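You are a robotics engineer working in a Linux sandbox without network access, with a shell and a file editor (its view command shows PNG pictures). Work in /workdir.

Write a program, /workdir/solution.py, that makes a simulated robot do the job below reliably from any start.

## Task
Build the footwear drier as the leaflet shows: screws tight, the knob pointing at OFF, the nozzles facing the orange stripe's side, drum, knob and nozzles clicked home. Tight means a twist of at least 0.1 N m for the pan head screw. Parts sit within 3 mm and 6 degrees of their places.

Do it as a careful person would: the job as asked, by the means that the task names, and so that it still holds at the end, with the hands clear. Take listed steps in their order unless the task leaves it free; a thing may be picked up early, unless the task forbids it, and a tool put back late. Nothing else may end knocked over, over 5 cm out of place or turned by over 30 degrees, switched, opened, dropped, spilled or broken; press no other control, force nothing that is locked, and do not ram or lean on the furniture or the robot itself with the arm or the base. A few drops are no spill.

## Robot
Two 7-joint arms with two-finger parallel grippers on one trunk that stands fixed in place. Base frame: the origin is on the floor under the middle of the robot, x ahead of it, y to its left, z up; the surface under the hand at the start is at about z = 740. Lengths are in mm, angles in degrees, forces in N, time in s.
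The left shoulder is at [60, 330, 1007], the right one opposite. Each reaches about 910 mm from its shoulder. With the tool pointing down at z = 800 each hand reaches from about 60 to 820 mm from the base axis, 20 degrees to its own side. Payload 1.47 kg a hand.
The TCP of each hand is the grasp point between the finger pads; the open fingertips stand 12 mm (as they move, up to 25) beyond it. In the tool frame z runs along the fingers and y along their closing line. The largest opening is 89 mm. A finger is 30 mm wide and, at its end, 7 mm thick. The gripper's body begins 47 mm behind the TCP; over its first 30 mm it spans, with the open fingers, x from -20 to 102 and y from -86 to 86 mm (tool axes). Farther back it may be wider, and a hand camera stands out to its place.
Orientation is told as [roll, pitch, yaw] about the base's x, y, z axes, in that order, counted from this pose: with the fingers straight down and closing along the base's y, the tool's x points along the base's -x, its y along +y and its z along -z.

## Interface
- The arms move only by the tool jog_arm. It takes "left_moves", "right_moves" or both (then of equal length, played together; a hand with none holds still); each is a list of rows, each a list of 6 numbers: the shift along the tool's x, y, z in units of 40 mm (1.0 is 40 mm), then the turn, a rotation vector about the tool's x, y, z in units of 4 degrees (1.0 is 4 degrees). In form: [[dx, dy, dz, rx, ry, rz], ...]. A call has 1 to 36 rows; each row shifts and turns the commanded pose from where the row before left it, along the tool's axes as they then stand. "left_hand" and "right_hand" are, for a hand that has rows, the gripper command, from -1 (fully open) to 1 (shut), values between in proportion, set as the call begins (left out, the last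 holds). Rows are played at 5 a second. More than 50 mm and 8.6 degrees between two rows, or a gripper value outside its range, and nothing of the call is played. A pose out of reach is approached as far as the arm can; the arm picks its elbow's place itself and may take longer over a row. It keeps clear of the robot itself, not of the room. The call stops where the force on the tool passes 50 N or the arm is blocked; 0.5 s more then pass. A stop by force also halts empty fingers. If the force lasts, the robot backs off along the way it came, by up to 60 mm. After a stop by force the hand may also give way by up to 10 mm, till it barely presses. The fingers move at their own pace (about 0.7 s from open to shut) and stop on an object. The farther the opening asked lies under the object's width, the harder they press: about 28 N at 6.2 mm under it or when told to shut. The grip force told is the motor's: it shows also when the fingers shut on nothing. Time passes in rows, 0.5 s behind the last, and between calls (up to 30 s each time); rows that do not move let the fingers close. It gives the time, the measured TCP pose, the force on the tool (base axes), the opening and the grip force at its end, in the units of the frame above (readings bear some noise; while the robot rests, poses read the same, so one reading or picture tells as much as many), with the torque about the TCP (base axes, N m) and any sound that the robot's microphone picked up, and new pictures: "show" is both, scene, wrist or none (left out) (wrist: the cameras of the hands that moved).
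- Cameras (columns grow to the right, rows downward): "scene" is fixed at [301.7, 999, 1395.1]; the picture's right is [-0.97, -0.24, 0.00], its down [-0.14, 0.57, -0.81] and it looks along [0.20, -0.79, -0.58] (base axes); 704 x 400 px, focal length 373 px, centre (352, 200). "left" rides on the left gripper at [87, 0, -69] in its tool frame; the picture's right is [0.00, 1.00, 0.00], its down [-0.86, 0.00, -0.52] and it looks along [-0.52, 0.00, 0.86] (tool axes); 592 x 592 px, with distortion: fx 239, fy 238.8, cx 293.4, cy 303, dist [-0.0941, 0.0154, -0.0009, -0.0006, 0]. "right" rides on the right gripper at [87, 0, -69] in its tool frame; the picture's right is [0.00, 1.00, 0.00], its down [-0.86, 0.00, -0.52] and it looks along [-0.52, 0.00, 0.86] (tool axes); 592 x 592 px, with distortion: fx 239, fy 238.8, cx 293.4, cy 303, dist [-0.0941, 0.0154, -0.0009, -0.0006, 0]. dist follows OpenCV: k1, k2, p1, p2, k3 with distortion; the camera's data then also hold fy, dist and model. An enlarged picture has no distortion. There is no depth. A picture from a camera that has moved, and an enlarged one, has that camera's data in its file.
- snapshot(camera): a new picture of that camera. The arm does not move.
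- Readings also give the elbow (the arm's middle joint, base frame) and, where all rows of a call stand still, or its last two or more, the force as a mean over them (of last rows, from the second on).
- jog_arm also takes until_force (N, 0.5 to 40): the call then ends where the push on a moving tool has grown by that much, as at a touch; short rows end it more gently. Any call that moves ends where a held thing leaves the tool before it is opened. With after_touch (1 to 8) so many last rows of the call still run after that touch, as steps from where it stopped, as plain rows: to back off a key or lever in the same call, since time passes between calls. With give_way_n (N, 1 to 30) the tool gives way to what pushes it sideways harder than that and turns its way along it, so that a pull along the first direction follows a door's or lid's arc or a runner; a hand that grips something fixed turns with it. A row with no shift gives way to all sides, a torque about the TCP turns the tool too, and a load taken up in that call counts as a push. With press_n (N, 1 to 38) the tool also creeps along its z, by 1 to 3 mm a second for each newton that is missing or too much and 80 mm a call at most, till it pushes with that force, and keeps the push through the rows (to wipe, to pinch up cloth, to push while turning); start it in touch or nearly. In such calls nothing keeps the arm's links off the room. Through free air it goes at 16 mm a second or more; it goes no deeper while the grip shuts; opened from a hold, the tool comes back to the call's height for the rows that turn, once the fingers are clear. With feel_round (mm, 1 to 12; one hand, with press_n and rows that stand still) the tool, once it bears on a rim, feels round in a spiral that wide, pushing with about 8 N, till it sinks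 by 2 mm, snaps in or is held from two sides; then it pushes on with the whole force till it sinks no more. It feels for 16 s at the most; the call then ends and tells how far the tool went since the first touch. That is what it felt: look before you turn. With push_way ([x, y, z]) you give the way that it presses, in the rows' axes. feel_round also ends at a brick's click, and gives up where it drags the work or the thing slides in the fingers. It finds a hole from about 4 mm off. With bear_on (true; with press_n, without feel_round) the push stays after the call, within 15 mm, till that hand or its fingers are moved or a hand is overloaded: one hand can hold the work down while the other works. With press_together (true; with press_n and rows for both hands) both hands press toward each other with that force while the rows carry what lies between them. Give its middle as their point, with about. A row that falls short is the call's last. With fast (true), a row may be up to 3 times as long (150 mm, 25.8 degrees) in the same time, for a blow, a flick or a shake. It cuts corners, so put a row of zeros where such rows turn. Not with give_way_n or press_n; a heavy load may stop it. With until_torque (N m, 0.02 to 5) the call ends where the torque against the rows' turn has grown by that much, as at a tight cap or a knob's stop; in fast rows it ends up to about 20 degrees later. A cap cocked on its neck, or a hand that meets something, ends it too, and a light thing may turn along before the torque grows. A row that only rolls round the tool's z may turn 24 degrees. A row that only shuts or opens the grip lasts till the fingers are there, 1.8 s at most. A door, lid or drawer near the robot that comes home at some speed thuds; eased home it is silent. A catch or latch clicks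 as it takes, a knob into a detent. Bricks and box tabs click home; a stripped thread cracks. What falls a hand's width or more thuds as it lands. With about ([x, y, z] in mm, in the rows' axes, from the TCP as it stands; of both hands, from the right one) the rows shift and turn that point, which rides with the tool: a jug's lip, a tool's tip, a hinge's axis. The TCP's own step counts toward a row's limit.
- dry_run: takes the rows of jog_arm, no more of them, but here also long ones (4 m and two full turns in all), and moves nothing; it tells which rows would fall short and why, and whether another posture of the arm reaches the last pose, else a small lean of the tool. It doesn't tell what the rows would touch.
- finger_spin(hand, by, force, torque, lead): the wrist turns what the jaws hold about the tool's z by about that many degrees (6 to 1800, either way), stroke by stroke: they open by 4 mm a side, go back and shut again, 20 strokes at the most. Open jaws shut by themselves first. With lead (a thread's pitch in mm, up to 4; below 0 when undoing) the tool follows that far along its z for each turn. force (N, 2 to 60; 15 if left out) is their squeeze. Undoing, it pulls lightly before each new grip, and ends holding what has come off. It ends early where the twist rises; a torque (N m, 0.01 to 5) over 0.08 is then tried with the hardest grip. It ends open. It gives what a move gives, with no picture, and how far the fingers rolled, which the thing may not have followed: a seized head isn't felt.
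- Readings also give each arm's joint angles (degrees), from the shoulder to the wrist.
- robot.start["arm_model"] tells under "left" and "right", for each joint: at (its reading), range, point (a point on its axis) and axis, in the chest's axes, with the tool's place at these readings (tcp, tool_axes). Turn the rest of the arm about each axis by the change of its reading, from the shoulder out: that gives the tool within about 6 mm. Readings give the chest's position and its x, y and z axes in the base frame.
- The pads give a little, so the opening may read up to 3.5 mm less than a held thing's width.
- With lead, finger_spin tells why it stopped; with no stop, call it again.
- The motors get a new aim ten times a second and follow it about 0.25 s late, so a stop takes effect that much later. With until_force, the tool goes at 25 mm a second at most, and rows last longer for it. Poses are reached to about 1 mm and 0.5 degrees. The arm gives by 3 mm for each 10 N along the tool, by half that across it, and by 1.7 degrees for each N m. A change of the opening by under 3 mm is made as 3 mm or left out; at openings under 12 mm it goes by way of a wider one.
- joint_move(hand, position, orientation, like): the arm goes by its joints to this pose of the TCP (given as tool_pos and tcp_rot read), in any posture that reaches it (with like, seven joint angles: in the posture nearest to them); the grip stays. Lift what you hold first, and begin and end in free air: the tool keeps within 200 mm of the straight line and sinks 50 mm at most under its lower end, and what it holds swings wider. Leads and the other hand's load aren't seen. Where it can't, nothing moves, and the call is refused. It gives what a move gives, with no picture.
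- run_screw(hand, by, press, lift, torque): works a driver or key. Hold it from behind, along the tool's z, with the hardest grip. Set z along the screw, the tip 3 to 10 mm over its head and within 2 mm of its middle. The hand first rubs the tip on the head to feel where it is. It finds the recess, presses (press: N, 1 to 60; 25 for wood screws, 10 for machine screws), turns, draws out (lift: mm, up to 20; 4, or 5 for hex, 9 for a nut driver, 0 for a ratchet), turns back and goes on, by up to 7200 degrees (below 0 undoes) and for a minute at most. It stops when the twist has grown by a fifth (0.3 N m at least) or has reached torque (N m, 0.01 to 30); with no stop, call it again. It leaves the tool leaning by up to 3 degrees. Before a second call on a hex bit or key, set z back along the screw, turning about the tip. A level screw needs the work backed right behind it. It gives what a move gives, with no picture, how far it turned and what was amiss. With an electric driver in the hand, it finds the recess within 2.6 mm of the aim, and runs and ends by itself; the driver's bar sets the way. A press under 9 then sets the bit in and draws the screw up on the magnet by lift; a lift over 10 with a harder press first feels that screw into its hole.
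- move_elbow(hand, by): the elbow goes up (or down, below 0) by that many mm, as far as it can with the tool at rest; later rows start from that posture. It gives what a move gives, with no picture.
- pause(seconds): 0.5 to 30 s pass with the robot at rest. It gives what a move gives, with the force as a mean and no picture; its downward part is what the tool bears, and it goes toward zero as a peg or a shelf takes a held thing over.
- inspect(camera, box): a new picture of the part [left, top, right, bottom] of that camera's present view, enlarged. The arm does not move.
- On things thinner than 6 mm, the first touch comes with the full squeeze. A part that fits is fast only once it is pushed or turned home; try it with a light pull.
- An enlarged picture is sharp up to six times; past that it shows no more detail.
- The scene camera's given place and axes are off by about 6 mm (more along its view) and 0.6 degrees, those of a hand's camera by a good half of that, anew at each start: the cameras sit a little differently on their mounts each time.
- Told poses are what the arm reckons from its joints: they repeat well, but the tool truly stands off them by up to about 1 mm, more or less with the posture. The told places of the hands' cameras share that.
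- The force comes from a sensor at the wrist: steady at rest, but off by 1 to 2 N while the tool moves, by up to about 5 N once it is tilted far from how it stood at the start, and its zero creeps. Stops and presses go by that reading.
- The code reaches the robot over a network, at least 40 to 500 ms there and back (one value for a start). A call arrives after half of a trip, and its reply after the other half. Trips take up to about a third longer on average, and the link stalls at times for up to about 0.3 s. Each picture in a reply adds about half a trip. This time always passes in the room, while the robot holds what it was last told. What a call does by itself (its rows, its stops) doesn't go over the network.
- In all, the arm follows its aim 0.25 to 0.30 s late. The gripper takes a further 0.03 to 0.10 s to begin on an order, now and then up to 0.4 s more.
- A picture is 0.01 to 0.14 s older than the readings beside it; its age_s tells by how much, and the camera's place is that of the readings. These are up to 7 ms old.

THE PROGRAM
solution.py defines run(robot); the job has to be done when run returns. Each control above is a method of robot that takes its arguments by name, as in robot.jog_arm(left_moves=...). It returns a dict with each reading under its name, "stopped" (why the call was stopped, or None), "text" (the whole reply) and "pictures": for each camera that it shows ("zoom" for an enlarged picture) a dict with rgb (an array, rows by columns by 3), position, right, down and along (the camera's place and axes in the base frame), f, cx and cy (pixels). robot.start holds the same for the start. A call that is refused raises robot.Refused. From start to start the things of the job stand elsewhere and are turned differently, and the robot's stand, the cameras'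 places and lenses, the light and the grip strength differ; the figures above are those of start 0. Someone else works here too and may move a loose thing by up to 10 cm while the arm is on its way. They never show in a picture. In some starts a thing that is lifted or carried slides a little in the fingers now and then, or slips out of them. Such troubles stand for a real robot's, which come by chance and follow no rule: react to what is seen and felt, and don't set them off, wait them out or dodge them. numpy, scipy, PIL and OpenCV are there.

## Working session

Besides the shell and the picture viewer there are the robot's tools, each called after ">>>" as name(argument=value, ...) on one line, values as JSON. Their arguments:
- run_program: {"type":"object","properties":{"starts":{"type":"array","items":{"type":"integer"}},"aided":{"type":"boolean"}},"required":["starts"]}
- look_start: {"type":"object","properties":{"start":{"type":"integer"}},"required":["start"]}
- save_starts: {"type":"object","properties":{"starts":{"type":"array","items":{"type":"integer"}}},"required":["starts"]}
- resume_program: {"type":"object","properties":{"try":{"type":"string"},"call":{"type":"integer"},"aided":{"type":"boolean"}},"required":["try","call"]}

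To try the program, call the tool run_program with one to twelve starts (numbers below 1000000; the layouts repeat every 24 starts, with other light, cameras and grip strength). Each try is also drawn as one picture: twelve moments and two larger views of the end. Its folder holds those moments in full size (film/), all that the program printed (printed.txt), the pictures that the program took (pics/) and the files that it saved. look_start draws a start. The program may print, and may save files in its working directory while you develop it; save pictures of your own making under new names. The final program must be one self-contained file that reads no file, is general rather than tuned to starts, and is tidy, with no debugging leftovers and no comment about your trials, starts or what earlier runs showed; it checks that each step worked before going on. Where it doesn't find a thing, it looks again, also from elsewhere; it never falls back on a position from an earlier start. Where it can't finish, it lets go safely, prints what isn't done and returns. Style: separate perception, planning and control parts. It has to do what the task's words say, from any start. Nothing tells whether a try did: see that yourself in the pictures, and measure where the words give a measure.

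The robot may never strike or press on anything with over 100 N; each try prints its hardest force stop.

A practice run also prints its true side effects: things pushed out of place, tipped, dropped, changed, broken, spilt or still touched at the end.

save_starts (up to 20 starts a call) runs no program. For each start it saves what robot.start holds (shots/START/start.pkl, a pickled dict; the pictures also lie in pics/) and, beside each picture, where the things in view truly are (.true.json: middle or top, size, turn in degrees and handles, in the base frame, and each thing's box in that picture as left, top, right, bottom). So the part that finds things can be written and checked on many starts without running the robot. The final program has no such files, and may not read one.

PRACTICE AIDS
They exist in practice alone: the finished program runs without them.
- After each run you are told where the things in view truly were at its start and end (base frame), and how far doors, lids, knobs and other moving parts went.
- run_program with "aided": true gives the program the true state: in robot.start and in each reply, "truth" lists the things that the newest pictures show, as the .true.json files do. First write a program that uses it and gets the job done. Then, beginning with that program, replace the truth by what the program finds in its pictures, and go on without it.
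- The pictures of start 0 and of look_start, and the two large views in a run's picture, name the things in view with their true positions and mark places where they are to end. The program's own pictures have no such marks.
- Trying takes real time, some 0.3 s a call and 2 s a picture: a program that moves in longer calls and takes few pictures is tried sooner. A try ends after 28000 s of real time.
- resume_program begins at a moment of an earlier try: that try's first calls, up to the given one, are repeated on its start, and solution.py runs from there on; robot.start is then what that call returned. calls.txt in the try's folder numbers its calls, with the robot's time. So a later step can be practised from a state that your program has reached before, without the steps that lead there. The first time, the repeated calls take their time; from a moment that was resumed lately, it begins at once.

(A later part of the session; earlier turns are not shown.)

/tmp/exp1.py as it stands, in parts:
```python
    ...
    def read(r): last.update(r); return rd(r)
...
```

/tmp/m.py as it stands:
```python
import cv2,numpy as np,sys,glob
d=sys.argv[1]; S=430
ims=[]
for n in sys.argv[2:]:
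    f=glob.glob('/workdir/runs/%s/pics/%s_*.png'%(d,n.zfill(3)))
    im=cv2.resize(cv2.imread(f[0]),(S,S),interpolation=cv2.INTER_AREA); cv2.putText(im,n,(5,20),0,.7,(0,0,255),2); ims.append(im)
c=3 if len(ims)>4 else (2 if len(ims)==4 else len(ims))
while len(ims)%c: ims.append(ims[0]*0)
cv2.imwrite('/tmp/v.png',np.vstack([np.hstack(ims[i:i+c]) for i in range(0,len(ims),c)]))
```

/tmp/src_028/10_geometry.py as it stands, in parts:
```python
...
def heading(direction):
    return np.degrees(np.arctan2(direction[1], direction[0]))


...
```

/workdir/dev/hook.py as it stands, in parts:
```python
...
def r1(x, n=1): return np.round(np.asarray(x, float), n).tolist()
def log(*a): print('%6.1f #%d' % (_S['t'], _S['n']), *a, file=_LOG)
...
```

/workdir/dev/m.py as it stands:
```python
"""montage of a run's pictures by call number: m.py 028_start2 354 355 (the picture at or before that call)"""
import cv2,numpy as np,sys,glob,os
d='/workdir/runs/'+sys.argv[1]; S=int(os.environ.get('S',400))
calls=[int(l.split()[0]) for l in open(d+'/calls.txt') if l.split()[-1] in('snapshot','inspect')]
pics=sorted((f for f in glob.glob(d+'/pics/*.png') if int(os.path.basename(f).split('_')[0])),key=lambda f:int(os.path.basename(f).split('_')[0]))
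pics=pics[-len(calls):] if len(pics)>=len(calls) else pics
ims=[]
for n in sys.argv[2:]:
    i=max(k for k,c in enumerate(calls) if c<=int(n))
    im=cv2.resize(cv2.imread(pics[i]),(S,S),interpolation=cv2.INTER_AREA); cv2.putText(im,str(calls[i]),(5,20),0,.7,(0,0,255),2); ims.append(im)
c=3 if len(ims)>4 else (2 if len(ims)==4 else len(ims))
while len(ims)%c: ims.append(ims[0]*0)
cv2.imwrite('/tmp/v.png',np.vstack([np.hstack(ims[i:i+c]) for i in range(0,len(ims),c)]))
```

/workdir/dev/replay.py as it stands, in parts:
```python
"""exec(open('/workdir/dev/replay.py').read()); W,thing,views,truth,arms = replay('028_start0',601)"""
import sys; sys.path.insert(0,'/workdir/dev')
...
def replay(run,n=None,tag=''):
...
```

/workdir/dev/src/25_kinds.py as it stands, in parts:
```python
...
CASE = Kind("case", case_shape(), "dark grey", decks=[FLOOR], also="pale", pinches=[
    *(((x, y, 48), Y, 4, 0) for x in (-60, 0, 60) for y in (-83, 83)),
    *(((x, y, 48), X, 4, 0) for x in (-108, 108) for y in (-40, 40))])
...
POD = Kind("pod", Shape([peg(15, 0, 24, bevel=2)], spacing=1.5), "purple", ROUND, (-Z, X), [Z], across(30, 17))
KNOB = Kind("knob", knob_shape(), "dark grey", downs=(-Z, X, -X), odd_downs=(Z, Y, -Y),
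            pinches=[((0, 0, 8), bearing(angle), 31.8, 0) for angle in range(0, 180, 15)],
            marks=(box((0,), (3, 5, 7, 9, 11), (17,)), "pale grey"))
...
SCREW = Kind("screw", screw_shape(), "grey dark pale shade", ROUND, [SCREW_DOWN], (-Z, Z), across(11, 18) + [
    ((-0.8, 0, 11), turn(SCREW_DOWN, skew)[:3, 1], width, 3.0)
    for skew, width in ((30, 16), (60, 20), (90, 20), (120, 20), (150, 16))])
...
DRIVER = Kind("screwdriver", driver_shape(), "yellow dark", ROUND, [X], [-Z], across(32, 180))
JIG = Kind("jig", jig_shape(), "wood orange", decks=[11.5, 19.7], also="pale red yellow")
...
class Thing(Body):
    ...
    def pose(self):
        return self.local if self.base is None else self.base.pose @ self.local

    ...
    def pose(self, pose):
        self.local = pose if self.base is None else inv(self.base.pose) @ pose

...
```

```bash
cd /workdir; grep -vE "^\s*[0-9.]+ #[0-9]+ +\. |refit|^\s*[0-9.]+ #[0-9]+ *$|plan ok|grasped True" runs/031_start2/log.txt | cut -c1-165 | grep -nE -B6 -A7 "TROUBLE" | head -150
```

```text
30- 314.2 #159   measure drum [0.52, 0.84, 0.86] d[-0.5, 0.1, -0.9, 0.5, -0.0, 0.0] ERR[-0.8, 0.3, -0.0] tilt 0/0 
31- 314.2 #159  click drum
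32- 337.0 #172   measure drum [0.53, 0.87, 0.88] d[0.0, -0.5, -0.3, 0.4, 0.2, -0.0] ERR[-0.6, -0.2, 0.0] tilt 0/0 
33- 337.0 #172 STEP 4 install heater cpu 38 rss 293
34- 337.0 #172 GRASP heater l c3.1 w50 lean 11/11 tw 0/-87 [495.0, 78.0, 783.0]->[608.0, 294.0, 790.0] FINAL
35- 346.6 #178   locate heater 0.73 at [504.0, 72.0, 760.0] d[-0.9, -0.2, -0.1, -0.0, -0.0, -0.4] ERR[-1.0, -0.4, -0.1] tilt 0/0 
36: 356.0 #182 TROUBLE the heater slipped out of the fingers
37- 357.4 #183 CHECK case
38- 365.8 #188 STRAY heater block is [502.0, 95.0, 751.0] tilt 90 yaw 78.0 believed [507.0, 78.0, 760.0] loose
39- 365.8 #190   measure drum [0.59, 0.79, 0.81] d[-0.3, 0.2, 0.3, 0.6, -0.1, -0.0] ERR[-0.8, 0.1, -0.1] tilt 0/0 
40- 365.8 #190 EXAMINE heater [507.0, 78.0, 760.0]
41- 374.4 #195   locate heater 0.78 at [501.0, 95.0, 751.0] d[-6.5, 17.8, -8.9, -9.2, -89.7, -9.2] ERR[-1.6, 0.3, 0.1] tilt 90/90 
42- 374.4 #195 GRASP heater l c1.2 w50 lean 0/0 tw -50/-69 [468.0, 18.0, 784.0]->[611.0, 282.0, 791.0] FINAL
43- 385.3 #201   locate heater 0.78 at [467.0, 18.0, 760.0] d[-0.4, 0.2, -0.0, -0.0, 0.0, 0.3] ERR[-0.6, 0.4, 0.1] tilt 0/0 
--
74- 638.2 #333   measure timer [0.61, 0.77] d[-0.5, -0.4, -0.5, -0.3, -0.3, -0.0] ERR[-1.1, -0.4, -0.2] tilt 0/0 
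75- 638.2 #333 STEP 9 install plate cpu 50 rss 293
76- 638.2 #333 GRASP plate l c1.8 w38 lean 0/0 tw 64/104 [643.0, 609.0, 769.0]->[549.0, 335.0, 821.0] FINAL
77- 655.1 #341   locate plate 0.71 at [687.0, 598.0, 747.0] d[0.6, -1.9, 0.5, 0.0, 0.0, -0.0] ERR[0.5, -1.1, 0.1] tilt 0/0 yaw+0 
78- 669.3 #348   held plate [0.74, 0.74] d[0.2, -0.3, 0.1, 0.1, -0.1, -0.3] ERR[0.1, -0.7, -0.0] tilt 0/0 yaw+0 
79- 669.3 #348  insert: tool z at place 821.8 entry 7.0 loose 0.0 idle -2.6
80: 685.1 #353 TROUBLE the plate sticks above its seat
81- 704.2 #363 CHECK case
82- 714.0 #374   measure drum [0.62, 0.79, 0.79] d[-0.3, -0.1, -0.3, 0.3, -0.2, -0.0] ERR[-1.0, 0.0, -0.5] tilt 0/0 
83- 714.0 #374   measure heater [0.63, 0.76] d[0.4, -0.3, 0.9, 0.7, 2.6, 0.0] ERR[-0.1, -1.0, 0.6] tilt 2/0 
84- 714.0 #374   measure heater [0.63, 0.7] d[-0.1, -0.4, -0.4, 0.1, 0.2, 0.0] ERR[-1.6, -0.3, -0.7] tilt 0/0 
85- 714.0 #374   measure filter [0.62, 0.82] d[0.9, -0.2, 2.3, 1.8, -0.2, -0.0] ERR[-0.9, -0.1, 1.4] tilt 1/0 
86- 714.0 #374   measure timer [0.62, 0.77] d[-0.6, 0.0, 0.1, -0.1, 0.0, 0.0] ERR[-1.3, -0.9, 0.4] tilt 0/0 
87- 714.0 #374 CHECK case
--
172-1733.1 #704  plan NONE pod [6s]
173-1733.1 #704  plan NONE pod [6s]
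174-1733.1 #704  plan NONE pod [6s]
175-1733.1 #704  plan NONE pod [6s]
176-1733.1 #704 EXAMINE pod [510.0, 755.0, 751.0]
177-1773.7 #710   locate pod 0.75 at [509.0, 756.0, 751.0] d[-0.7, 0.7, -0.2, -0.0, 0.0, 0.0] ERR[-0.7, -0.3, -0.4] tilt 179/0 
178:1773.7 #710 TROUBLE no way is found to bring the pod to its seat
179-1773.7 #710 CHECK case
180-1784.7 #718   measure plate [0.65, 0.73] d[-0.2, -0.2, 0.4, -0.2, -0.1, -0.0] ERR[-0.7, -0.0, 0.3] tilt 0/0 yaw+0 
181-1784.7 #718   measure screw [0.67, 0.7, 0.7] d[-0.2, -1.2, -1.3, -1.1, -0.8, -0.0] ERR[-1.3, -0.9, -0.9] tilt 1/0 
182-1784.7 #718   measure screw [0.7, 0.71, 0.72] d[0.2, 0.1, -2.0, 1.2, -0.5, 0.0] ERR[-0.4, -0.2, -2.0] tilt 1/0 
183-1784.7 #718 CHECK jig
184-1797.2 #724   measure screwdriver [0.75, 0.62] d[0.1, -0.2, 0.7, 0.0, 0.2, -0.0]  
185-1797.2 #724  plan NONE pod [5s]
--
190-1797.2 #724  plan NONE pod [6s]
191-1797.2 #724  plan NONE pod [6s]
192-1797.2 #724  plan NONE pod [5s]
193-1797.2 #724  plan NONE pod [6s]
194-1797.2 #724 EXAMINE pod [509.0, 756.0, 751.0]
195-1839.1 #729   locate pod 0.77 at [509.0, 756.0, 752.0] d[-0.5, 0.1, 0.5, 138.8, 114.6, 0.0] ERR[-1.3, -0.2, 0.1] tilt 0/0 
196:1839.1 #729 TROUBLE no way is found to bring the pod to its seat
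197-1839.1 #729 CHECK case
198-1849.3 #737   measure plate [0.69, 0.72] d[-0.1, -0.2, 0.3, -0.2, -0.1, 0.0] ERR[-0.8, 0.1, 0.2] tilt 0/0 yaw+0 
199-1849.3 #737   measure screw [0.66, 0.7, 0.66] d[-0.2, -0.4, -0.5, -0.6, -0.6, -0.0] ERR[-1.5, -0.7, -0.3] tilt 0/0 
200-1849.3 #737   measure screw [0.69, 0.7, 0.73] d[0.2, -0.0, -2.0, 0.9, -0.8, 0.0] ERR[-0.6, -0.2, -2.0] tilt 1/0 
201-1849.3 #737 CHECK jig
202-1861.8 #743   measure screwdriver [0.75, 0.62] d[0.1, -0.2, 0.7, 0.0, 0.2, -0.0]  
203-1861.8 #743 GRASP pod l c1.4 w30 lean 0/0 tw -2/0 [509.0, 756.0, 778.0]->[552.0, 326.0, 836.0] FINAL
--
226-2061.1 #845   held long pipe [0.33, 0.31] d[1.8, -0.4, -0.1, -0.5, 1.0, -0.0] ERR[-32.2, 37.2, 20.3] tilt 0/40 
227-2061.1 #845  insert: tool z at place 939.3 entry 24.0 loose 0.0 idle 0.3
228-2082.8 #854 STRAY long pipe is [568.0, 354.0, 827.0] tilt 78 yaw -129.0 believed [529.0, 393.0, 877.0] seated
229-2082.8 #855   measure long pipe [0.67, 0.66, 0.24] d[0.5, -0.7, -1.1, 0.1, -0.4, 0.0] ERR[-38.8, 38.3, 49.0] tilt 0/78 
230-2095.8 #861   measure long pipe [0.59, 0.6, 0.19] d[0.6, -0.5, 0.4, 0.2, 0.5, -0.0] ERR[-38.3, 38.5, 50.5] tilt 0/78 
231-2107.4 #866   measure long pipe [0.55, 0.58, 0.18] d[-0.1, 1.2, 0.3, 0.2, 0.3, 0.0] ERR[-38.7, 38.7, 50.6] tilt 0/78 
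232:2107.4 #866 TROUBLE the long pipe is not in its seat
233-2107.4 #866 CHECK case
234-2115.4 #878   measure plate [0.62, 0.63] d[-0.0, -0.2, 0.2, -0.1, -0.2, 0.0] ERR[-1.0, -0.1, 0.1] tilt 0/0 yaw+0 
235-2115.4 #878   measure screw [0.64, 0.67, 0.64] d[-1.0, 0.1, -0.7, -0.7, -0.4, -0.0] ERR[-1.8, -0.6, -0.6] tilt 0/0 
236-2115.4 #878   measure screw [0.66, 0.66, 0.72] d[0.2, 0.1, -2.1, 0.7, -0.5, 0.0] ERR[-1.0, -0.3, -2.0] tilt 0/0 
237-2115.4 #878   measure pod [0.61, 0.6, 0.71] d[0.1, -0.2, 1.5, 0.5, -0.2, -0.0] ERR[-0.2, 0.1, 1.6] tilt 0/0 
238-2115.4 #878   measure knob [0.64, 0.71, 0.72] d[-0.4, 0.2, -0.1, -0.4, -0.6, 0.0] ERR[-1.3, -0.2, 0.3] tilt 0/0 yaw+0 
239-2115.4 #878   measure long pipe [0.64, 0.64, 0.73] d[-2.4, -1.4, 0.0, -1.8, 0.0, -0.0] ERR[-3.1, -2.1, -0.1] tilt 1/0 
--
271-2546.4 #1114 EXAMINE long pipe [517.0, 399.0, 827.0]
272-2563.2 #1121   locate long pipe 0.17 at [517.0, 399.0, 827.0] d[0.0, 0.0, 0.0, 0.0, -0.0, 0.0] ERR[-50.5, 45.0, 0.4] tilt 0/78 
273-2588.1 #1134   locate long pipe 0.17 at [517.0, 399.0, 827.0] d[0.0, 0.0, 0.0, 0.0, -0.0, 0.0] ERR[-50.5, 45.0, 0.4] tilt 0/78 
274-2588.1 #1134 EXAMINE long pipe [971.0, 183.0, 873.0]
275-2598.2 #1139   locate long pipe 0.26 at [971.0, 183.0, 873.0] d[0.0, 0.0, 0.0, 0.0, 0.0, 0.0] ERR[404.8, -75.2, -4.6] tilt 134/0 
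276-2604.0 #1144   locate long pipe 0.32 at [971.0, 183.0, 873.0] d[0.0, 0.0, 0.0, 0.0, 0.0, 0.0] ERR[404.8, -75.2, -4.6] tilt 134/0 
277:2604.0 #1144 TROUBLE the long pipe cannot be found
278-2604.0 #1144 CHECK case
279-2611.9 #1155   measure plate [0.61, 0.62] d[-0.0, -0.2, 0.3, -0.1, -0.2, 0.0] ERR[-0.8, 0.3, 0.4] tilt 0/0 yaw+0 
280-2611.9 #1155   measure screw [0.63, 0.66, 0.71] d[-1.0, -0.4, -2.0, -2.2, -1.4, -0.0] ERR[-1.6, -0.7, -1.9] tilt 2/0 
281-2611.9 #1155   measure screw [0.65, 0.66, 0.68] d[-0.3, -0.1, -2.3, -0.7, 0.1, 0.0] ERR[-1.2, -0.1, -2.0] tilt 0/0 
282-2611.9 #1155   measure pod [0.59, 0.59, 0.7] d[0.1, -0.2, 1.5, 0.4, -0.2, -0.0] ERR[0.0, 0.3, 1.8] tilt 0/0 
283-2611.9 #1155   measure knob [0.63, 0.7, 0.7] d[-0.0, -0.1, -0.1, -0.4, -0.4, 0.1] ERR[-1.1, 0.1, 0.4] tilt 0/0 yaw+0 
284-2611.9 #1155   measure long pipe [0.64, 0.64, 0.8] d[-1.8, -1.6, -2.4, -1.2, -0.7, -0.0] ERR[-2.1, -1.9, -2.3] tilt 1/0 
--
308-2909.3 #1316 SURVEY ((20, -90), 210)
309-2998.6 #1366 discover; missing ['long pipe'] 
310-2998.6 #1366 EXAMINE long pipe [1028.0, 181.0, 820.0]
311-2998.6 #1366 EXAMINE long pipe [1004.0, 183.0, 837.0]
312-3018.4 #1375   locate long pipe 0.33 at [1004.0, 183.0, 837.0] d[0.0, 0.0, 0.0, 0.0, 0.0, -0.0] ERR[438.5, -75.3, -40.7] tilt 133/0 
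313-3023.6 #1380   locate long pipe 0.34 at [1004.0, 183.0, 837.0] d[0.0, 0.0, 0.0, 0.0, 0.0, -0.0] ERR[438.5, -75.3, -40.7] tilt 133/0 
314:3023.6 #1380 TROUBLE the long pipe cannot be found
315-3023.6 #1380 CHECK case
316-3032.0 #1391   measure plate [0.62, 0.61] d[-0.1, -0.2, 0.2, -0.2, -0.3, 0.0] ERR[-0.8, -0.1, -0.1] tilt 0/0 yaw+0 
317-3032.0 #1391   measure screw [0.62, 0.66, 0.61] d[-0.9, -0.2, 0.8, 0.2, -0.1, -0.0] ERR[-1.5, -0.5, 0.5] tilt 0/0 
318-3032.0 #1391   measure screw [0.65, 0.65, 0.73] d[0.0, -0.0, -2.2, 0.5, -0.5, 0.0] ERR[-0.8, -0.3, -2.3] tilt 0/0 
319-3032.0 #1391   measure pod [0.59, 0.58, 0.7] d[0.1, -0.3, 1.6, 0.5, 0.2, -0.0] ERR[0.0, 0.0, 1.3] tilt 0/0 
320-3032.0 #1391   measure knob [0.63, 0.7, 0.71] d[0.0, -0.1, -0.1, -0.3, -0.5, 0.1] ERR[-1.1, -0.1, 0.1] tilt 0/0 yaw+0 
321-3032.0 #1391   measure long pipe [0.63, 0.63, 0.76] d[-2.8, -2.5, -0.3, -2.1, -1.3, -0.0] ERR[-3.4, -3.1, -0.8] tilt 2/0 
--
345-3428.4 #1599   locate long pipe 0.19 at [555.0, 297.0, 878.0] d[0.0, 0.0, 0.0, 0.0, 0.0, 0.0] ERR[-11.3, 38.8, -0.2] tilt 0/0 
346-3447.0 #1607   locate long pipe 0.02 at [555.0, 297.0, 878.0] d[0.0, 0.0, 0.0, 0.0, 0.0, 0.0] ERR[-11.3, 38.8, -0.2] tilt 0/0 
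347-3447.0 #1607 EXAMINE long pipe [1030.0, 180.0, 820.0]
348-3447.0 #1607 EXAMINE long pipe [1003.0, 182.0, 838.0]
349-3458.3 #1612   locate long pipe 0.39 at [1003.0, 182.0, 838.0] d[0.0, 0.0, 0.0, 0.0, -0.0, -0.0] ERR[437.4, -75.8, -39.6] tilt 134/0 
350-3463.8 #1617   locate long pipe 0.34 at [1003.0, 182.0, 838.0] d[0.0, 0.0, 0.0, 0.0, -0.0, -0.0] ERR[437.4, -75.8, -39.6] tilt 134/0 
351:3463.8 #1617 TROUBLE the long pipe cannot be found
352-3463.8 #1617 CHECK case
353-3472.2 #1628   measure plate [0.62, 0.61] d[-0.0, -0.2, 0.2, -0.1, -0.2, -0.0] ERR[-1.1, 0.2, 0.1] tilt 0/0 yaw+0 
354-3472.2 #1628   measure screw [0.63, 0.66, 0.68] d[-1.0, -0.8, -0.8, -0.9, -0.8, -0.0] ERR[-1.7, -0.7, -0.9] tilt 1/0 
355-3472.2 #1628   measure screw [0.65, 0.66, 0.72] d[-0.6, 0.1, -0.2, -1.6, 0.9, 0.0] ERR[-1.8, 0.0, -0.2] tilt 1/0 
356-3472.2 #1628   measure pod [0.6, 0.59, 0.7] d[0.1, -0.1, 1.4, 0.4, 0.0, -0.0] ERR[-0.2, 0.3, 1.4] tilt 0/0 
357-3472.2 #1628   measure knob [0.63, 0.7, 0.7] d[-0.0, 0.1, -0.3, -0.3, -0.3, -0.0] ERR[-1.4, 0.0, -0.0] tilt 0/0 yaw+0 
358-3472.2 #1628   measure long pipe [0.63, 0.64, 0.8] d[-2.4, -1.9, -0.1, -1.8, -0.7, -0.0] ERR[-3.1, -2.3, -0.3] tilt 1/0 
--
379-3839.0 #1830   locate long pipe 0.26 at [635.0, 235.0, 754.0] d[0.0, 0.0, 0.0, 0.0, -0.0, -0.0] ERR[68.6, -22.6, -124.5] tilt 89/0 
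380-3861.7 #1840   locate long pipe 0.23 at [635.0, 235.0, 754.0] d[0.0, 0.0, 0.0, 0.0, -0.0, -0.0] ERR[68.6, -22.6, -124.5] tilt 89/0 
381-3861.7 #1840 EXAMINE long pipe [1049.0, 176.0, 820.0]
382-3861.7 #1840 EXAMINE long pipe [975.0, 177.0, 870.0]
383-3871.1 #1845   locate long pipe 0.33 at [975.0, 177.0, 870.0] d[0.0, 0.0, 0.0, 0.0, 0.0, -0.0] ERR[408.8, -81.4, -8.5] tilt 131/0 
384-3877.2 #1850   locate long pipe 0.32 at [975.0, 177.0, 870.0] d[0.0, 0.0, 0.0, 0.0, 0.0, -0.0] ERR[408.8, -81.4, -8.5] tilt 131/0 
385:3877.2 #1850 TROUBLE the long pipe cannot be found
386-3877.2 #1850 CHECK case
387-3885.6 #1861   measure plate [0.62, 0.62] d[-0.1, -0.3, 0.3, -0.2, -0.2, 0.0] ERR[-0.9, 0.0, 0.2] tilt 0/0 yaw+0 
388-3885.6 #1861   measure screw [0.62, 0.65, 0.63] d[-0.6, -0.3, -1.2, -0.3, -0.1, -0.0] ERR[-1.4, -0.4, -1.3] tilt 0/0 
389-3885.6 #1861   measure screw [0.65, 0.65, 0.72] d[0.1, 0.2, -2.3, 0.7, -0.1, 0.0] ERR[-0.8, 0.1, -2.2] tilt 0/0 
390-3885.6 #1861   measure pod [0.59, 0.58, 0.68] d[0.1, -0.2, 1.6, 0.6, -0.1, -0.0] ERR[-0.0, 0.2, 1.6] tilt 0/0 
391-3885.6 #1861   measure knob [0.63, 0.71, 0.71] d[-0.1, 0.3, -0.1, -0.3, -0.4, 0.2] ERR[-1.2, -0.1, 0.2] tilt 0/0 yaw+0 
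392-3885.6 #1861   measure long pipe [0.63, 0.63, 0.78] d[-2.6, -2.2, -0.1, -2.0, -0.9, -0.0] ERR[-3.0, -2.7, -0.2] tilt 2/0 
--
419-4288.9 #2078   locate long pipe 0.22 at [555.0, 296.0, 878.0] d[0.0, 0.0, 0.0, 0.0, 0.0, -0.0] ERR[-11.5, 38.2, 0.2] tilt 0/0 
420-4309.2 #2086   locate long pipe 0.01 at [555.0, 296.0, 878.0] d[0.0, 0.0, 0.0, 0.0, 0.0, -0.0] ERR[-11.5, 38.2, 0.2] tilt 0/0 
421-4309.2 #2086 EXAMINE long pipe [1026.0, 182.0, 820.0]
422-4309.2 #2086 EXAMINE long pipe [977.0, 187.0, 867.0]
423-4318.8 #2091   locate long pipe 0.31 at [977.0, 187.0, 867.0] d[0.0, 0.0, 0.0, 0.0, -0.0, 0.0] ERR[411.3, -71.5, -11.3] tilt 134/0 
424-4324.8 #2096   locate long pipe 0.39 at [977.0, 187.0, 867.0] d[0.0, 0.0, 0.0, 0.0, -0.0, 0.0] ERR[411.3, -71.5, -11.3] tilt 134/0 
425:4324.8 #2096 TROUBLE the long pipe cannot be found
426-4324.8 #2096 CHECK case
427-4333.1 #2107   measure plate [0.62, 0.61] d[-0.1, -0.3, 0.2, -0.2, -0.2, -0.0] ERR[-0.8, 0.1, 0.0] tilt 0/0 yaw+0 
428-4333.1 #2107   measure screw [0.62, 0.64, 0.61] d[-0.7, -0.3, -1.6, -0.9, -0.5, -0.0] ERR[-1.5, -0.6, -1.7] tilt 1/0 
429-4333.1 #2107   measure screw [0.65, 0.64, 0.7] d[-0.1, 0.1, -2.5, 0.0, -0.2, 0.0] ERR[-0.9, -0.1, -2.5] tilt 0/0 
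430-4333.1 #2107   measure pod [0.59, 0.58, 0.71] d[0.2, -0.3, 1.7, 0.6, 0.4, -0.0] ERR[0.1, 0.1, 1.5] tilt 0/0 
431-4333.1 #2107   measure knob [0.62, 0.69, 0.7] d[-0.0, -0.2, -0.1, -0.3, -0.4, -0.0] ERR[-1.1, -0.1, 0.1] tilt 0/0 yaw+0 
432-4333.1 #2107   measure long pipe [0.63, 0.63, 0.78] d[-2.2, -2.0, -0.1, -1.6, -1.0, -0.0] ERR[-2.6, -2.3, -0.4] tilt 1/0 
--
```

```bash
cd /workdir; cat > dev/show.sh <<'E'
#!/bin/bash
# show.sh RUN from to : condensed log between two times
grep -vE "${X:-^\s*[0-9.]+ #[0-9]+ +\. |refit|plan ok|grasped True|insert:|measure}|^\s*[0-9.]+ #[0-9]+ *$" /workdir/runs/$1/log.txt | awk -v a=$2 -v b=$3 '$1>=a && $1<=b' | sed -E 's/\.0([],])/\1/g; s/, /,/g; s/ +/ /g' | cut -c1-${W:-130} | head -${N:-40}
E
chmod +x dev/show.sh; echo "== 6"; N=30 dev/show.sh 031_start6 170 480; echo "== 8"; grep -E "TROUBLE|STRAY|passed its limit" runs/031_start8/log.txt | head -12 | cut -c1-170
```

```text
== 6
 179.4 #89 locate drum 0.83 at [478,217,748] d[-0.4,-0.8,0.1,-0,0,0] ERR[-1.3,-1,0.5] tilt 0/0 
 195.9 #99 held drum [0.85,0.86] d[-0.2,-0,0.2,0,-0.6,0] ERR[-1.5,-0.1,-0.3] tilt 0/0 
 205.9 #105 GRASP motor l c1.5 w36 lean 0/0 tw -5/0 [468,291,773]->[500,780,773] 
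 220.4 #114 locate motor 0.76 at [467,291,751] d[-1,-0.2,0,0,0,0] ERR[-1.7,0.3,0.3] tilt 0/0 
 239.3 #125 held motor [0.79,0.8] d[-0.1,-0.3,0.3,0.2,0.8,-0] ERR[-0.8,-0.6,0.1] tilt 1/0 
 249.5 #131 GRASP case l c0.3 w4 lean 0/0 tw -71/-66 [587,186,790]->[452,186,790] 
 266.9 #140 locate case 0.68 at [669,190,760] d[-0,0.5,1.1,-0,0,-0.1] ERR[0,0.3,0.6] tilt 0/0 yaw+0 
 273.0 #143 drag [670,190] [535,190] 0
 291.3 #155 EXAMINE case [534,190,760]
 306.8 #166 locate case 0.66 at [534,189,760] d[-0.6,-0.7,-0.1,-0,-0,-0] ERR[0.1,-0.4,0.4] tilt 0/0 yaw+0 
 306.8 #166 STEP 2 install motor cpu 37 rss 322
 306.8 #166 GRASP motor l c1.1 w36 lean 0/0 tw 0/5 [500,780,775]->[523,189,783] FINAL
 318.8 #172 locate motor 0.74 at [501,780,751] d[0.8,0.5,0,0,0,0] ERR[-1.1,-0.5,0.5] tilt 0/0 
 326.6 #176 TROUBLE the motor slipped out of the fingers
 327.8 #177 CHECK case
 339.3 #182 STRAY blower motor is [501,786,755] tilt 0 yaw 108.0 believed [502,772,756] loose
 339.3 #183 EXAMINE motor [501,772,751]
 350.5 #189 locate motor 0.78 at [500,785,751] d[-1.1,12.8,-0,-0,0,-0] ERR[-0.6,-0.9,0.5] tilt 0/0 
 350.5 #189 GRASP motor l c1.1 w36 lean 0/0 tw 0/4 [500,785,775]->[522,190,783] FINAL
 356.5 #195 locate motor 0.75 at [500,785,751] d[-0.2,-0.2,0,0,0,0] ERR[-0.8,-1.2,0.5] tilt 0/0 
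 377.7 #205 held motor [0.78,0.78] d[-0.5,-0.1,0.5,-0.1,-0.8,-0] ERR[-1.1,-0.3,0.4] tilt 0/0 
 379.7 #207 TROUBLE the motor slipped out of the fingers
 380.8 #208 CHECK case
 386.7 #213 STRAY blower motor is [523,189,763] tilt 0 yaw 43.0 believed [523,189,756] loose
 386.7 #214 EXAMINE motor [523,189,751]
 391.9 #219 locate motor 0.35 at [523,189,751] d[0,0,0,0,0,0] ERR[-0.4,-0,-7.5] tilt 0/0 
 399.7 #224 locate motor 0.24 at [523,189,751] d[0,0,0,0,0,0] ERR[-0.4,-0,-7.5] tilt 0/0 
 399.7 #224 SURVEY ((0,0),180)
 474.1 #271 discover; missing ['motor'] 
 474.1 #271 EXAMINE motor [932,32,758]
== 8
 289.1 #157 TROUBLE the fingers shut to 0 mm on the motor
 297.6 #162 STRAY blower motor is [574.0, 663.0, 755.0] tilt 0 yaw 82.0 believed [641.0, 673.0, 755.0] loose
 714.6 #427 STRAY pan head screw is [424.0, 359.0, 756.0] tilt 79 yaw 86.0 believed [458.0, 438.0, 756.0] loose
 714.6 #427 STRAY timer knob is [382.0, 307.0, 748.0] tilt 0 yaw -146.0 believed [391.0, 344.0, 749.0] loose
 737.6 #440    . l jog_ [471.1, 436.5, 924.3] F [0.7, -0.4, 3.5] o 28.3 stopped in row 5 (left hand): the force on the tool passed its limit at 94 N (the readings  
 737.6 #440 TROUBLE the left arm fell 73 mm short: stopped in row 5 (left hand): the force on the tool passed its limit at 94 N (the readings are from after the stop); th
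 747.0 #446 STRAY pan head screw is [456.0, 326.0, 746.0] tilt 95 yaw -18.0 believed [458.0, 438.0, 756.0] loose
 747.0 #446 STRAY timer knob is [50.0, 330.0, 8.0] tilt 0 yaw 161.0 believed [391.0, 344.0, 749.0] loose
 767.2 #458    . l jog_ [456.3, 388.2, 835.2] F [0.2, -0.2, -0.2] o 88.3 stopped in row 2 (left hand): the force on the tool passed its limit at 54 N (the readings  
 767.2 #458 TROUBLE the left arm fell 20 mm short: stopped in row 2 (left hand): the force on the tool passed its limit at 54 N (the readings are from after the stop); th
 785.1 #470 STRAY pan head screw is [458.0, 321.0, 744.0] tilt 79 yaw 30.0 believed [458.0, 438.0, 756.0] loose
1451.6 #843    . l jog_ [457.7, 344.2, 836.3] F [1.5, 0.8, 1.7] o 88.7 stopped in row 20 (left hand): the force on the tool passed its limit at 99 N (the reading  
```

```bash
cd /workdir; echo "== 11"; grep -E "TROUBLE|STRAY|passed its limit|STEP 1[0-9]" runs/031_start11/log.txt | head -32 | sed -E 's/\.0([],])/\1/g; s/, /,/g; s/ +/ /g'| cut -c1-130; echo "== 7";  grep -E "TROUBLE|STRAY|passed its limit" runs/031_start7/log.txt | head -12 | sed -E 's/\.0([],])/\1/g; s/, /,/g; s/ +/ /g'| cut -c1-130; for s in 3 4 5 9; do echo "== $s"; grep -E "TROUBLE|STRAY|passed its limit" runs/031_start$s/log.txt | head -9 | sed -E 's/\.0([],])/\1/g; s/, /,/g; s/ +/ /g'| cut -c1-130; done
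```

```text
== 11
 994.0 #501 STEP 10 install screw cpu 62 rss 316
1043.7 #527 STEP 11 install screw cpu 65 rss 316
1109.5 #562 TROUBLE no way is found to bring the screw to its seat
1219.0 #622 STEP 12 tighten screw cpu 75 rss 316
1491.8 #707 TROUBLE the screwdriver sticks above its seat
1515.8 #718 TROUBLE the screwdriver sticks above its seat
1577.2 #747 TROUBLE the screwdriver is not in its seat
2115.4 #1036 TROUBLE the screwdriver cannot be found
2626.2 #1306 TROUBLE the screwdriver cannot be found
2994.9 #1487 TROUBLE the screwdriver slipped out of the fingers
3915.4 #1840 STEP 13 tighten screw cpu 175 rss 316
4231.8 #1900 STEP 14 install screwdriver cpu 178 rss 316
4272.9 #1917 STEP 15 install pod cpu 179 rss 316
4292.6 #1927 TROUBLE the pod slipped out of the fingers
4300.8 #1933 STRAY scent pod is [447,337,752] tilt 0 yaw 174.0 believed [469,325,752] loose
4373.7 #1973 STEP 16 snap_on knob cpu 183 rss 316
4447.3 #2015 STEP 17 install long pipe cpu 186 rss 316
4499.5 #2040 STEP 18 install long pipe cpu 188 rss 316
4555.0 #2067 STEP 19 install short pipe cpu 190 rss 316
4705.1 #2135 TROUBLE the nozzle slipped out of the fingers
4774.4 #2178 TROUBLE the nozzle slipped out of the fingers
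5039.3 #2318 TROUBLE the left arm fell 4 mm short: out of reach
5226.1 #2412 TROUBLE no way is found to bring the nozzle to its seat
5348.4 #2468 TROUBLE no way is found to bring the nozzle to its seat
5469.6 #2523 TROUBLE no way is found to bring the nozzle to its seat
5587.1 #2576 TROUBLE no way is found to bring the nozzle to its seat
5706.2 #2631 TROUBLE no way is found to bring the nozzle to its seat
5823.8 #2684 TROUBLE no way is found to bring the nozzle to its seat
5941.9 #2738 TROUBLE no way is found to bring the nozzle to its seat
6064.6 #2794 TROUBLE no way is found to bring the nozzle to its seat
== 7
 259.5 #147 TROUBLE the motor slipped out of the fingers
 266.1 #153 STRAY blower motor is [488,206,755] tilt 0 yaw -129.0 believed [521,241,756] loose
 885.0 #481 . l run_ by=3.6e+03 [619.2,451,980.5] F [0,-0.1,0.2] o 31.9 the force on the tool passed its limit at 50 N (the readin
1188.5 #543 STRAY drier case is [616,342,769] tilt 0 yaw -89.0 believed [618,356,769] loose
1188.5 #543 STRAY blower motor is [629,342,763] tilt 0 yaw -37.0 believed [629,355,763] seated
1188.5 #543 STRAY clockwork timer is [568,342,779] tilt 0 yaw 1.0 believed [570,356,779] seated
1188.5 #543 STRAY air filter is [677,343,769] tilt 0 yaw 90.0 believed [678,354,768] seated
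1188.5 #543 STRAY heater block is [615,400,768] tilt 0 yaw 91.0 believed [619,414,768] seated
1188.5 #543 STRAY heater block is [616,284,768] tilt 0 yaw 90.0 believed [617,298,768] seated
1188.5 #543 STRAY socket plate is [616,342,807] tilt 0 yaw -89.0 believed [618,356,807] seated
1188.5 #543 STRAY blower drum is [629,342,779] tilt 0 yaw 107.0 believed [629,355,779] seated
1188.5 #543 STRAY pan head screw is [617,246,792] tilt 0 yaw -117.0 believed [616,260,798] seated
== 3
1170.5 #495 STRAY drier case is [547,159,769] tilt 0 yaw -92.0 believed [550,173,769] loose
1170.5 #495 STRAY blower motor is [559,159,763] tilt 0 yaw 37.0 believed [561,172,763] seated
1170.5 #495 STRAY clockwork timer is [498,162,779] tilt 0 yaw 88.0 believed [502,176,779] seated
1170.5 #495 STRAY air filter is [606,156,769] tilt 0 yaw -93.0 believed [609,169,768] seated
1170.5 #495 STRAY heater block is [544,101,768] tilt 0 yaw 88.0 believed [546,115,768] seated
1170.5 #495 STRAY heater block is [548,216,768] tilt 0 yaw 88.0 believed [554,231,768] seated
1170.5 #495 STRAY socket plate is [546,158,807] tilt 0 yaw -92.0 believed [550,174,807] seated
1170.5 #495 STRAY blower drum is [559,159,779] tilt 0 yaw 99.0 believed [561,172,779] seated
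1170.5 #495 STRAY pan head screw is [542,63,792] tilt 0 yaw -121.0 believed [543,78,798] seated
== 4
 400.0 #208 TROUBLE the hand met something on its way down to the heater
 409.6 #215 STRAY heater block is [493,311,760] tilt 0 yaw 167.0 believed [489,245,760] loose
 468.2 #250 TROUBLE the left arm fell 12 mm short: out of reach
 491.6 #263 TROUBLE the left arm fell 13 mm short: out of reach
 516.5 #277 TROUBLE the left arm fell 13 mm short: out of reach
1485.6 #677 TROUBLE the left arm fell 24 mm short: out of reach
== 5
1148.8 #486 . l run_ by=3.6e+03 [604.8,183.5,978.5] F [0.3,-0.2,0.2] o 33.4 the force on the tool passed its limit at 50 N (the re
1825.3 #859 TROUBLE the hand met something on its way down to the nozzle
== 9
```

```bash
cd /workdir; N=14 dev/show.sh 031_start8 660 750; sed -n '405,441p' runs/031_start8/calls.log | grep -E "^4(1[5-9]|2|3|4)" | cut -c1-150 | tail -14; python dev/m.py 031_start8 400 408 420 427 435 446
```

```text
 674.6 #404 held screw [0.74,0.74] d[0.4,0.2,0.1,1,-0.3,-0] ERR[-0.5,1.6,0.1] tilt 79/80 
 685.0 #410 GRASP screw l c7.6 w11 lean 56/22 tw -131/55 [683,437,768]->[658,236,829] FINAL
 691.1 #415 locate screw 0.71 at [690,420,745] d[1.8,0.1,0,0.8,0,0] ERR[1.5,1.7,0.5] tilt 79/79 
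 714.6 #427 STRAY pan head screw is [424,359,756] tilt 79 yaw 86.0 believed [458,438,756] loose
 714.6 #427 STRAY timer knob is [382,307,748] tilt 0 yaw -146.0 believed [391,344,749] loose
 714.6 #428 held screw [0.73,0.72] d[0.3,-0.3,0.1,-0.7,0.4,0] ERR[0.1,0.3,1.5] tilt 0/1 
 726.6 #437 STEP 11 install screw cpu 58 rss 345
 726.6 #437 GRASP screw l c17.8 w20 lean 25/3 tw -52/-3 [458,438,782]->[591,530,767] 
 737.6 #440 CHECK case
 747.0 #446 STRAY pan head screw is [456,326,746] tilt 95 yaw -18.0 believed [458,438,756] loose
 747.0 #446 STRAY timer knob is [50,330,8] tilt 0 yaw 161.0 believed [391,344,749] loose
 747.0 #449 GRASP screw l c18.3 w20 lean 44/3 tw 147/13 [459,430,781]->[579,613,768] 
```

View /tmp/v.png

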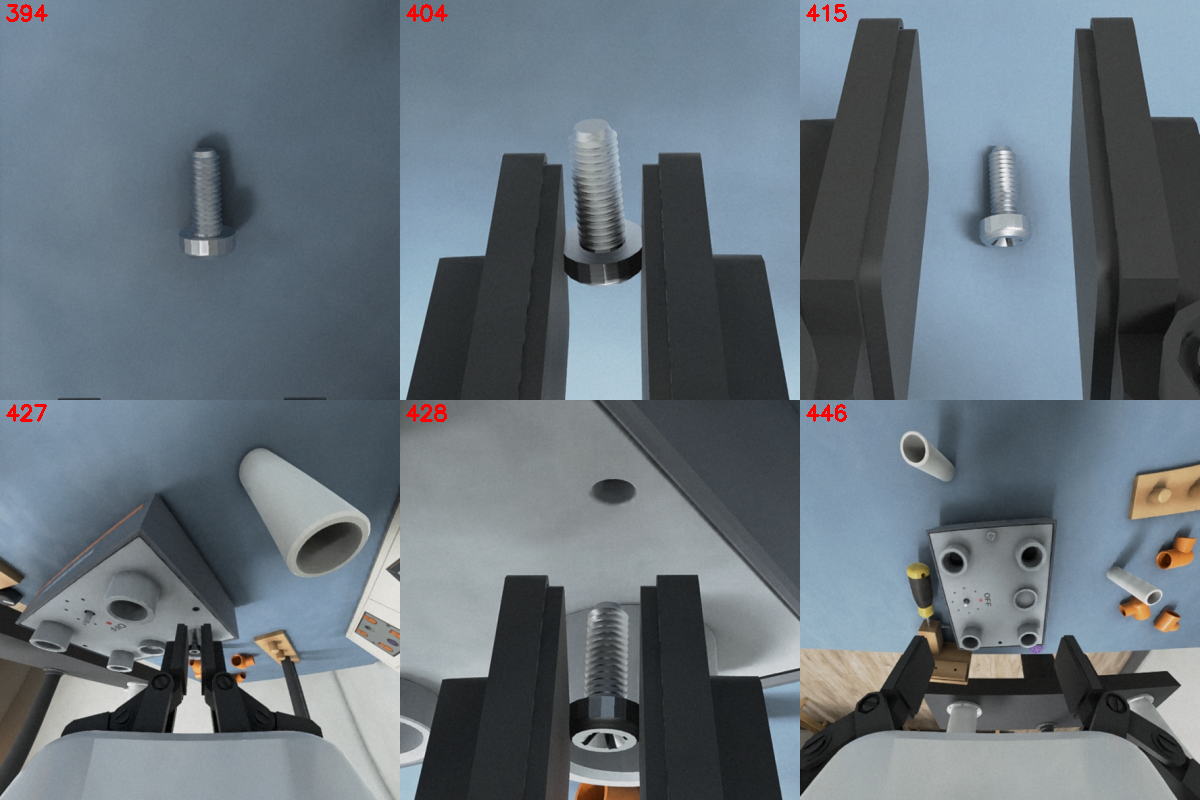

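```bash
cd /workdir; awk '$1>=404 && $1<=441' runs/031_start8/calls.log | sed -E "s/'left_moves'/n/; s/'//g; s/, /,/g; s/\.[0-9]([],])/\1/g" | cut -c1-175; cat > /tmp/a.py <<'E'
exec(open('/workdir/dev/replay.py').read())
W,thing,views,truth,arms=replay('031_start8',415,'locate')
for t in W.things:
    if t.kind in (JIG,DRIVER,KNOB,SCREW,CASE,POD): print(t.kind.name,r1(t.pose[:3,3]),round(heading(t.pose[:3,0])))
E
python /tmp/a.py
```

```text
405 676.2 jog_arm l {n: 2} [686,424,792] [0,-0,104] [0,0,0] 10.8 [-15,43,8,84,-7,53,-80] [293,385,1184] None None ["left joints allow a turn about the tools z of: [110,-280]"]
406 678.5 jog_arm l {n: 8,until_force: 6} [686,424,771] [0,-0,104] [0,0,0] 10.8 [-15,45,8,84,-8,50,-79] [299,385,1176] None None ["left joints allow a turn about the tools z o
407 681.3 jog_arm l {n: 12,until_force: 3} [686,424,767] [0,-0,104] [0,0,0] 10.8 [-15,46,8,84,-8,50,-79] [300,386,1173] stopped in row 11 (left hand): the force on the tool ch
408 682.7 jog_arm l {n: 3,left_hand: 0.5495495495495495} [686,424,767] [0,-0,104] [0,0,0] 19.6 [-15,46,8,84,-8,50,-79] [300,386,1173] None None ["left joints allow a turn abou
409 683.9 jog_arm l {n: 2} [686,424,777] [0,-0,104] [0,0,0] 19.6 [-15,44,8,84,-8,51,-80] [296,386,1177] None None ["left joints allow a turn about the tools z of: [110,-290]"]
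410 685.0 jog_arm l {n: 2} [685,425,836] [0,-0,104] [0,0,-0] 19.6 [-15,39,9,82,-7,58,-80] [281,382,1199] None None ["left joints allow a turn about the tools z of: [110,-280]"
411 689.1 jog_arm l {n: 13,left_hand: 0.572072072072072} [683,437,838] [-0,57,105] [0,0,-0] 19.6 [-48,55,33,77,31,67,-116] [258,511,1136] None None ["left joints allow a turn 
412 690.0 jog_arm l {n: 1} [683,436,837] [-0,57,105] [0,0,0] 19.6 [-48,55,33,77,31,67,-116] [258,511,1137] None None ["left joints allow a turn about the tools z of: [100,-300
413 691.1 pause l {seconds: 0.5} [683,436,837] [0,57,105] [0,0,0] 19.6 [-48,55,33,77,31,67,-116] [258,511,1137] None None []
416 692.8 jog_arm l {n: 1} [684,437,827] [-0,57,105] [0,0,0] 19.6 [-48,56,32,77,31,66,-117] [260,512,1132] None None ["left joints allow a turn about the tools z of: [100,-300
417 695.8 jog_arm l {n: 12,until_force: 8} [684,437,769] [-0,57,105] [0,-0,0] 19.6 [-47,63,31,75,30,63,-120] [271,517,1100] None None ["left joints allow a turn about the tool
418 698.5 jog_arm l {n: 11,until_force: 3} [685,437,766] [0,57,105] [0,0,0] 19.6 [-46,63,31,75,30,63,-120] [273,516,1098] stopped in row 10 (left hand): the force on the tool 
419 699.4 jog_arm l {n: 1,until_force: 8} [684,436,767] [-0,56,105] [0,0,-0] 19.6 [-47,62,31,76,30,63,-120] [272,517,1100] None None ["left joints allow a turn about the tools
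420 700.4 jog_arm l {n: 1,left_hand: 1.0} [684,436,766] [-0,56,105] [0,0,0] 10.4 [-47,62,31,76,30,62,-120] [272,516,1102] None None ["left joints allow a turn about the tools 
421 705.7 jog_arm l {n: 23} [671,335,852] [-0,16,174] [0,0,-0] 10.4 [12,25,-14,109,14,29,-16] [230,304,1249] None None ["left joints allow a turn about the tools z of: [210,-2
422 710.8 jog_arm l {n: 22} [659,235,873] [-0,-22,-115] [0,-0,0] 10.4 [14,40,-18,76,32,78,52] [285,290,1195] None None ["left joints allow a turn about the tools z of: [240,-1
423 711.7 jog_arm l {n: 1} [659,235,873] [-0,-22,-115] [0,0,0] 10.4 [14,40,-18,76,32,78,52] [285,290,1195] None None ["left joints allow a turn about the tools z of: [240,-130
424 712.5 jog_arm l {n: 1} [658,236,874] [0,-22,-115] [0,-0,0] 10.4 [14,40,-18,77,32,77,51] [284,289,1198] None None ["left joints allow a turn about the tools z of: [240,-130
425 713.5 jog_arm l {n: 1} [658,236,853] [0,-22,-115] [0,-0,-0] 10.4 [14,41,-18,78,33,75,50] [289,289,1193] None None ["left joints allow a turn about the tools z of: [240,-13
426 714.6 pause l {seconds: 0.5} [658,236,854] [0,-22,-115] [0,-0,-0] 10.4 [14,41,-18,78,33,75,50] [289,289,1193] None None []
429 716.4 jog_arm l {n: 1} [658,234,848] [-0,-22,-115] [0,-0,0] 10.4 [14,42,-18,77,32,75,51] [290,287,1190] None None ["left joints allow a turn about the tools z of: [270,-13
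430 718.4 jog_arm l {n: 7,until_force: 3} [658,235,835] [-0,-22,-115] [0,-0,-0] 10.4 [14,43,-18,78,33,74,50] [294,286,1185] None None ["left joints allow a turn about the tool
431 721.9 jog_arm l {n: 14,until_force: 2} [658,235,827] [-0,-22,-115] [0,-0,0] 10.4 [15,44,-20,78,35,73,49] [295,282,1182] None None ["left joints allow a turn about the tool
432 723.3 jog_arm l {n: 3,left_hand: 0.572072072072072} [658,235,827] [-0,-22,-115] [0,-0,0] 19.2 [15,44,-20,78,35,73,49] [295,282,1182] None None ["left joints allow a turn a
433 724.4 jog_arm l {n: 2} [658,235,838] [-0,-22,-115] [0,-0,-0] 19.2 [15,43,-20,78,34,74,50] [292,283,1186] None None ["left joints allow a turn about the tools z of: [270,-1
434 725.5 jog_arm l {n: 2} [657,235,898] [-0,-22,-115] [0,0,0] 19.2 [15,39,-20,74,32,81,53] [281,288,1202] None None ["left joints allow a turn about the tools z of: [240,-130
435 726.6 pause l {seconds: 0.5} [658,235,898] [-0,-22,-115] [0,-0,-0] 19.2 [15,39,-20,74,32,81,53] [281,288,1200] None None []
438 728.8 jog_arm l {n: 1} [658,235,898] [-0,-22,-115] [0,-0,-0] 19.2 [15,39,-20,74,32,81,53] [281,288,1200] None None ["left joints allow a turn about the tools z of: [240,-1
439 736.1 jog_arm l {n: 32,left_hand: 0.36936936936936937} [458,438,994] [0,-26,95] [0,-0,-0] 28.3 [12,-11,-13,127,-30,70,-72] [54,343,1304] None None ["left joints allow a tu
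440 737.6 jog_arm l {n: 5} [471,436,924] [-0,-23,95] [0,-0,3] 28.3 [11,-5,-14,132,-30,57,-70] [84,339,1304] stopped in row 5 (left hand): the force on the tool passed its limi
441 739.0 jog_arm l {n: 3} [469,435,992] [-1,-24,95] [0,0,-0] 28.3 [11,-10,-13,126,-29,67,-73] [58,343,1304] None None ["left joints allow a turn about the tools z of: [100,-2
case [554.4, 212.3, 740.5] -176
jig [439.3, 461.5, 740.4] 2
screwdriver [466.6, 496.2, 752.7] 0
pod [400.3, 120.3, 740.4] -10
knob [390.9, 343.8, 740.8] -157
screw [691.2, 408.1, 742.6] -75
screw [468.0, 439.3, 754.1] -172
```

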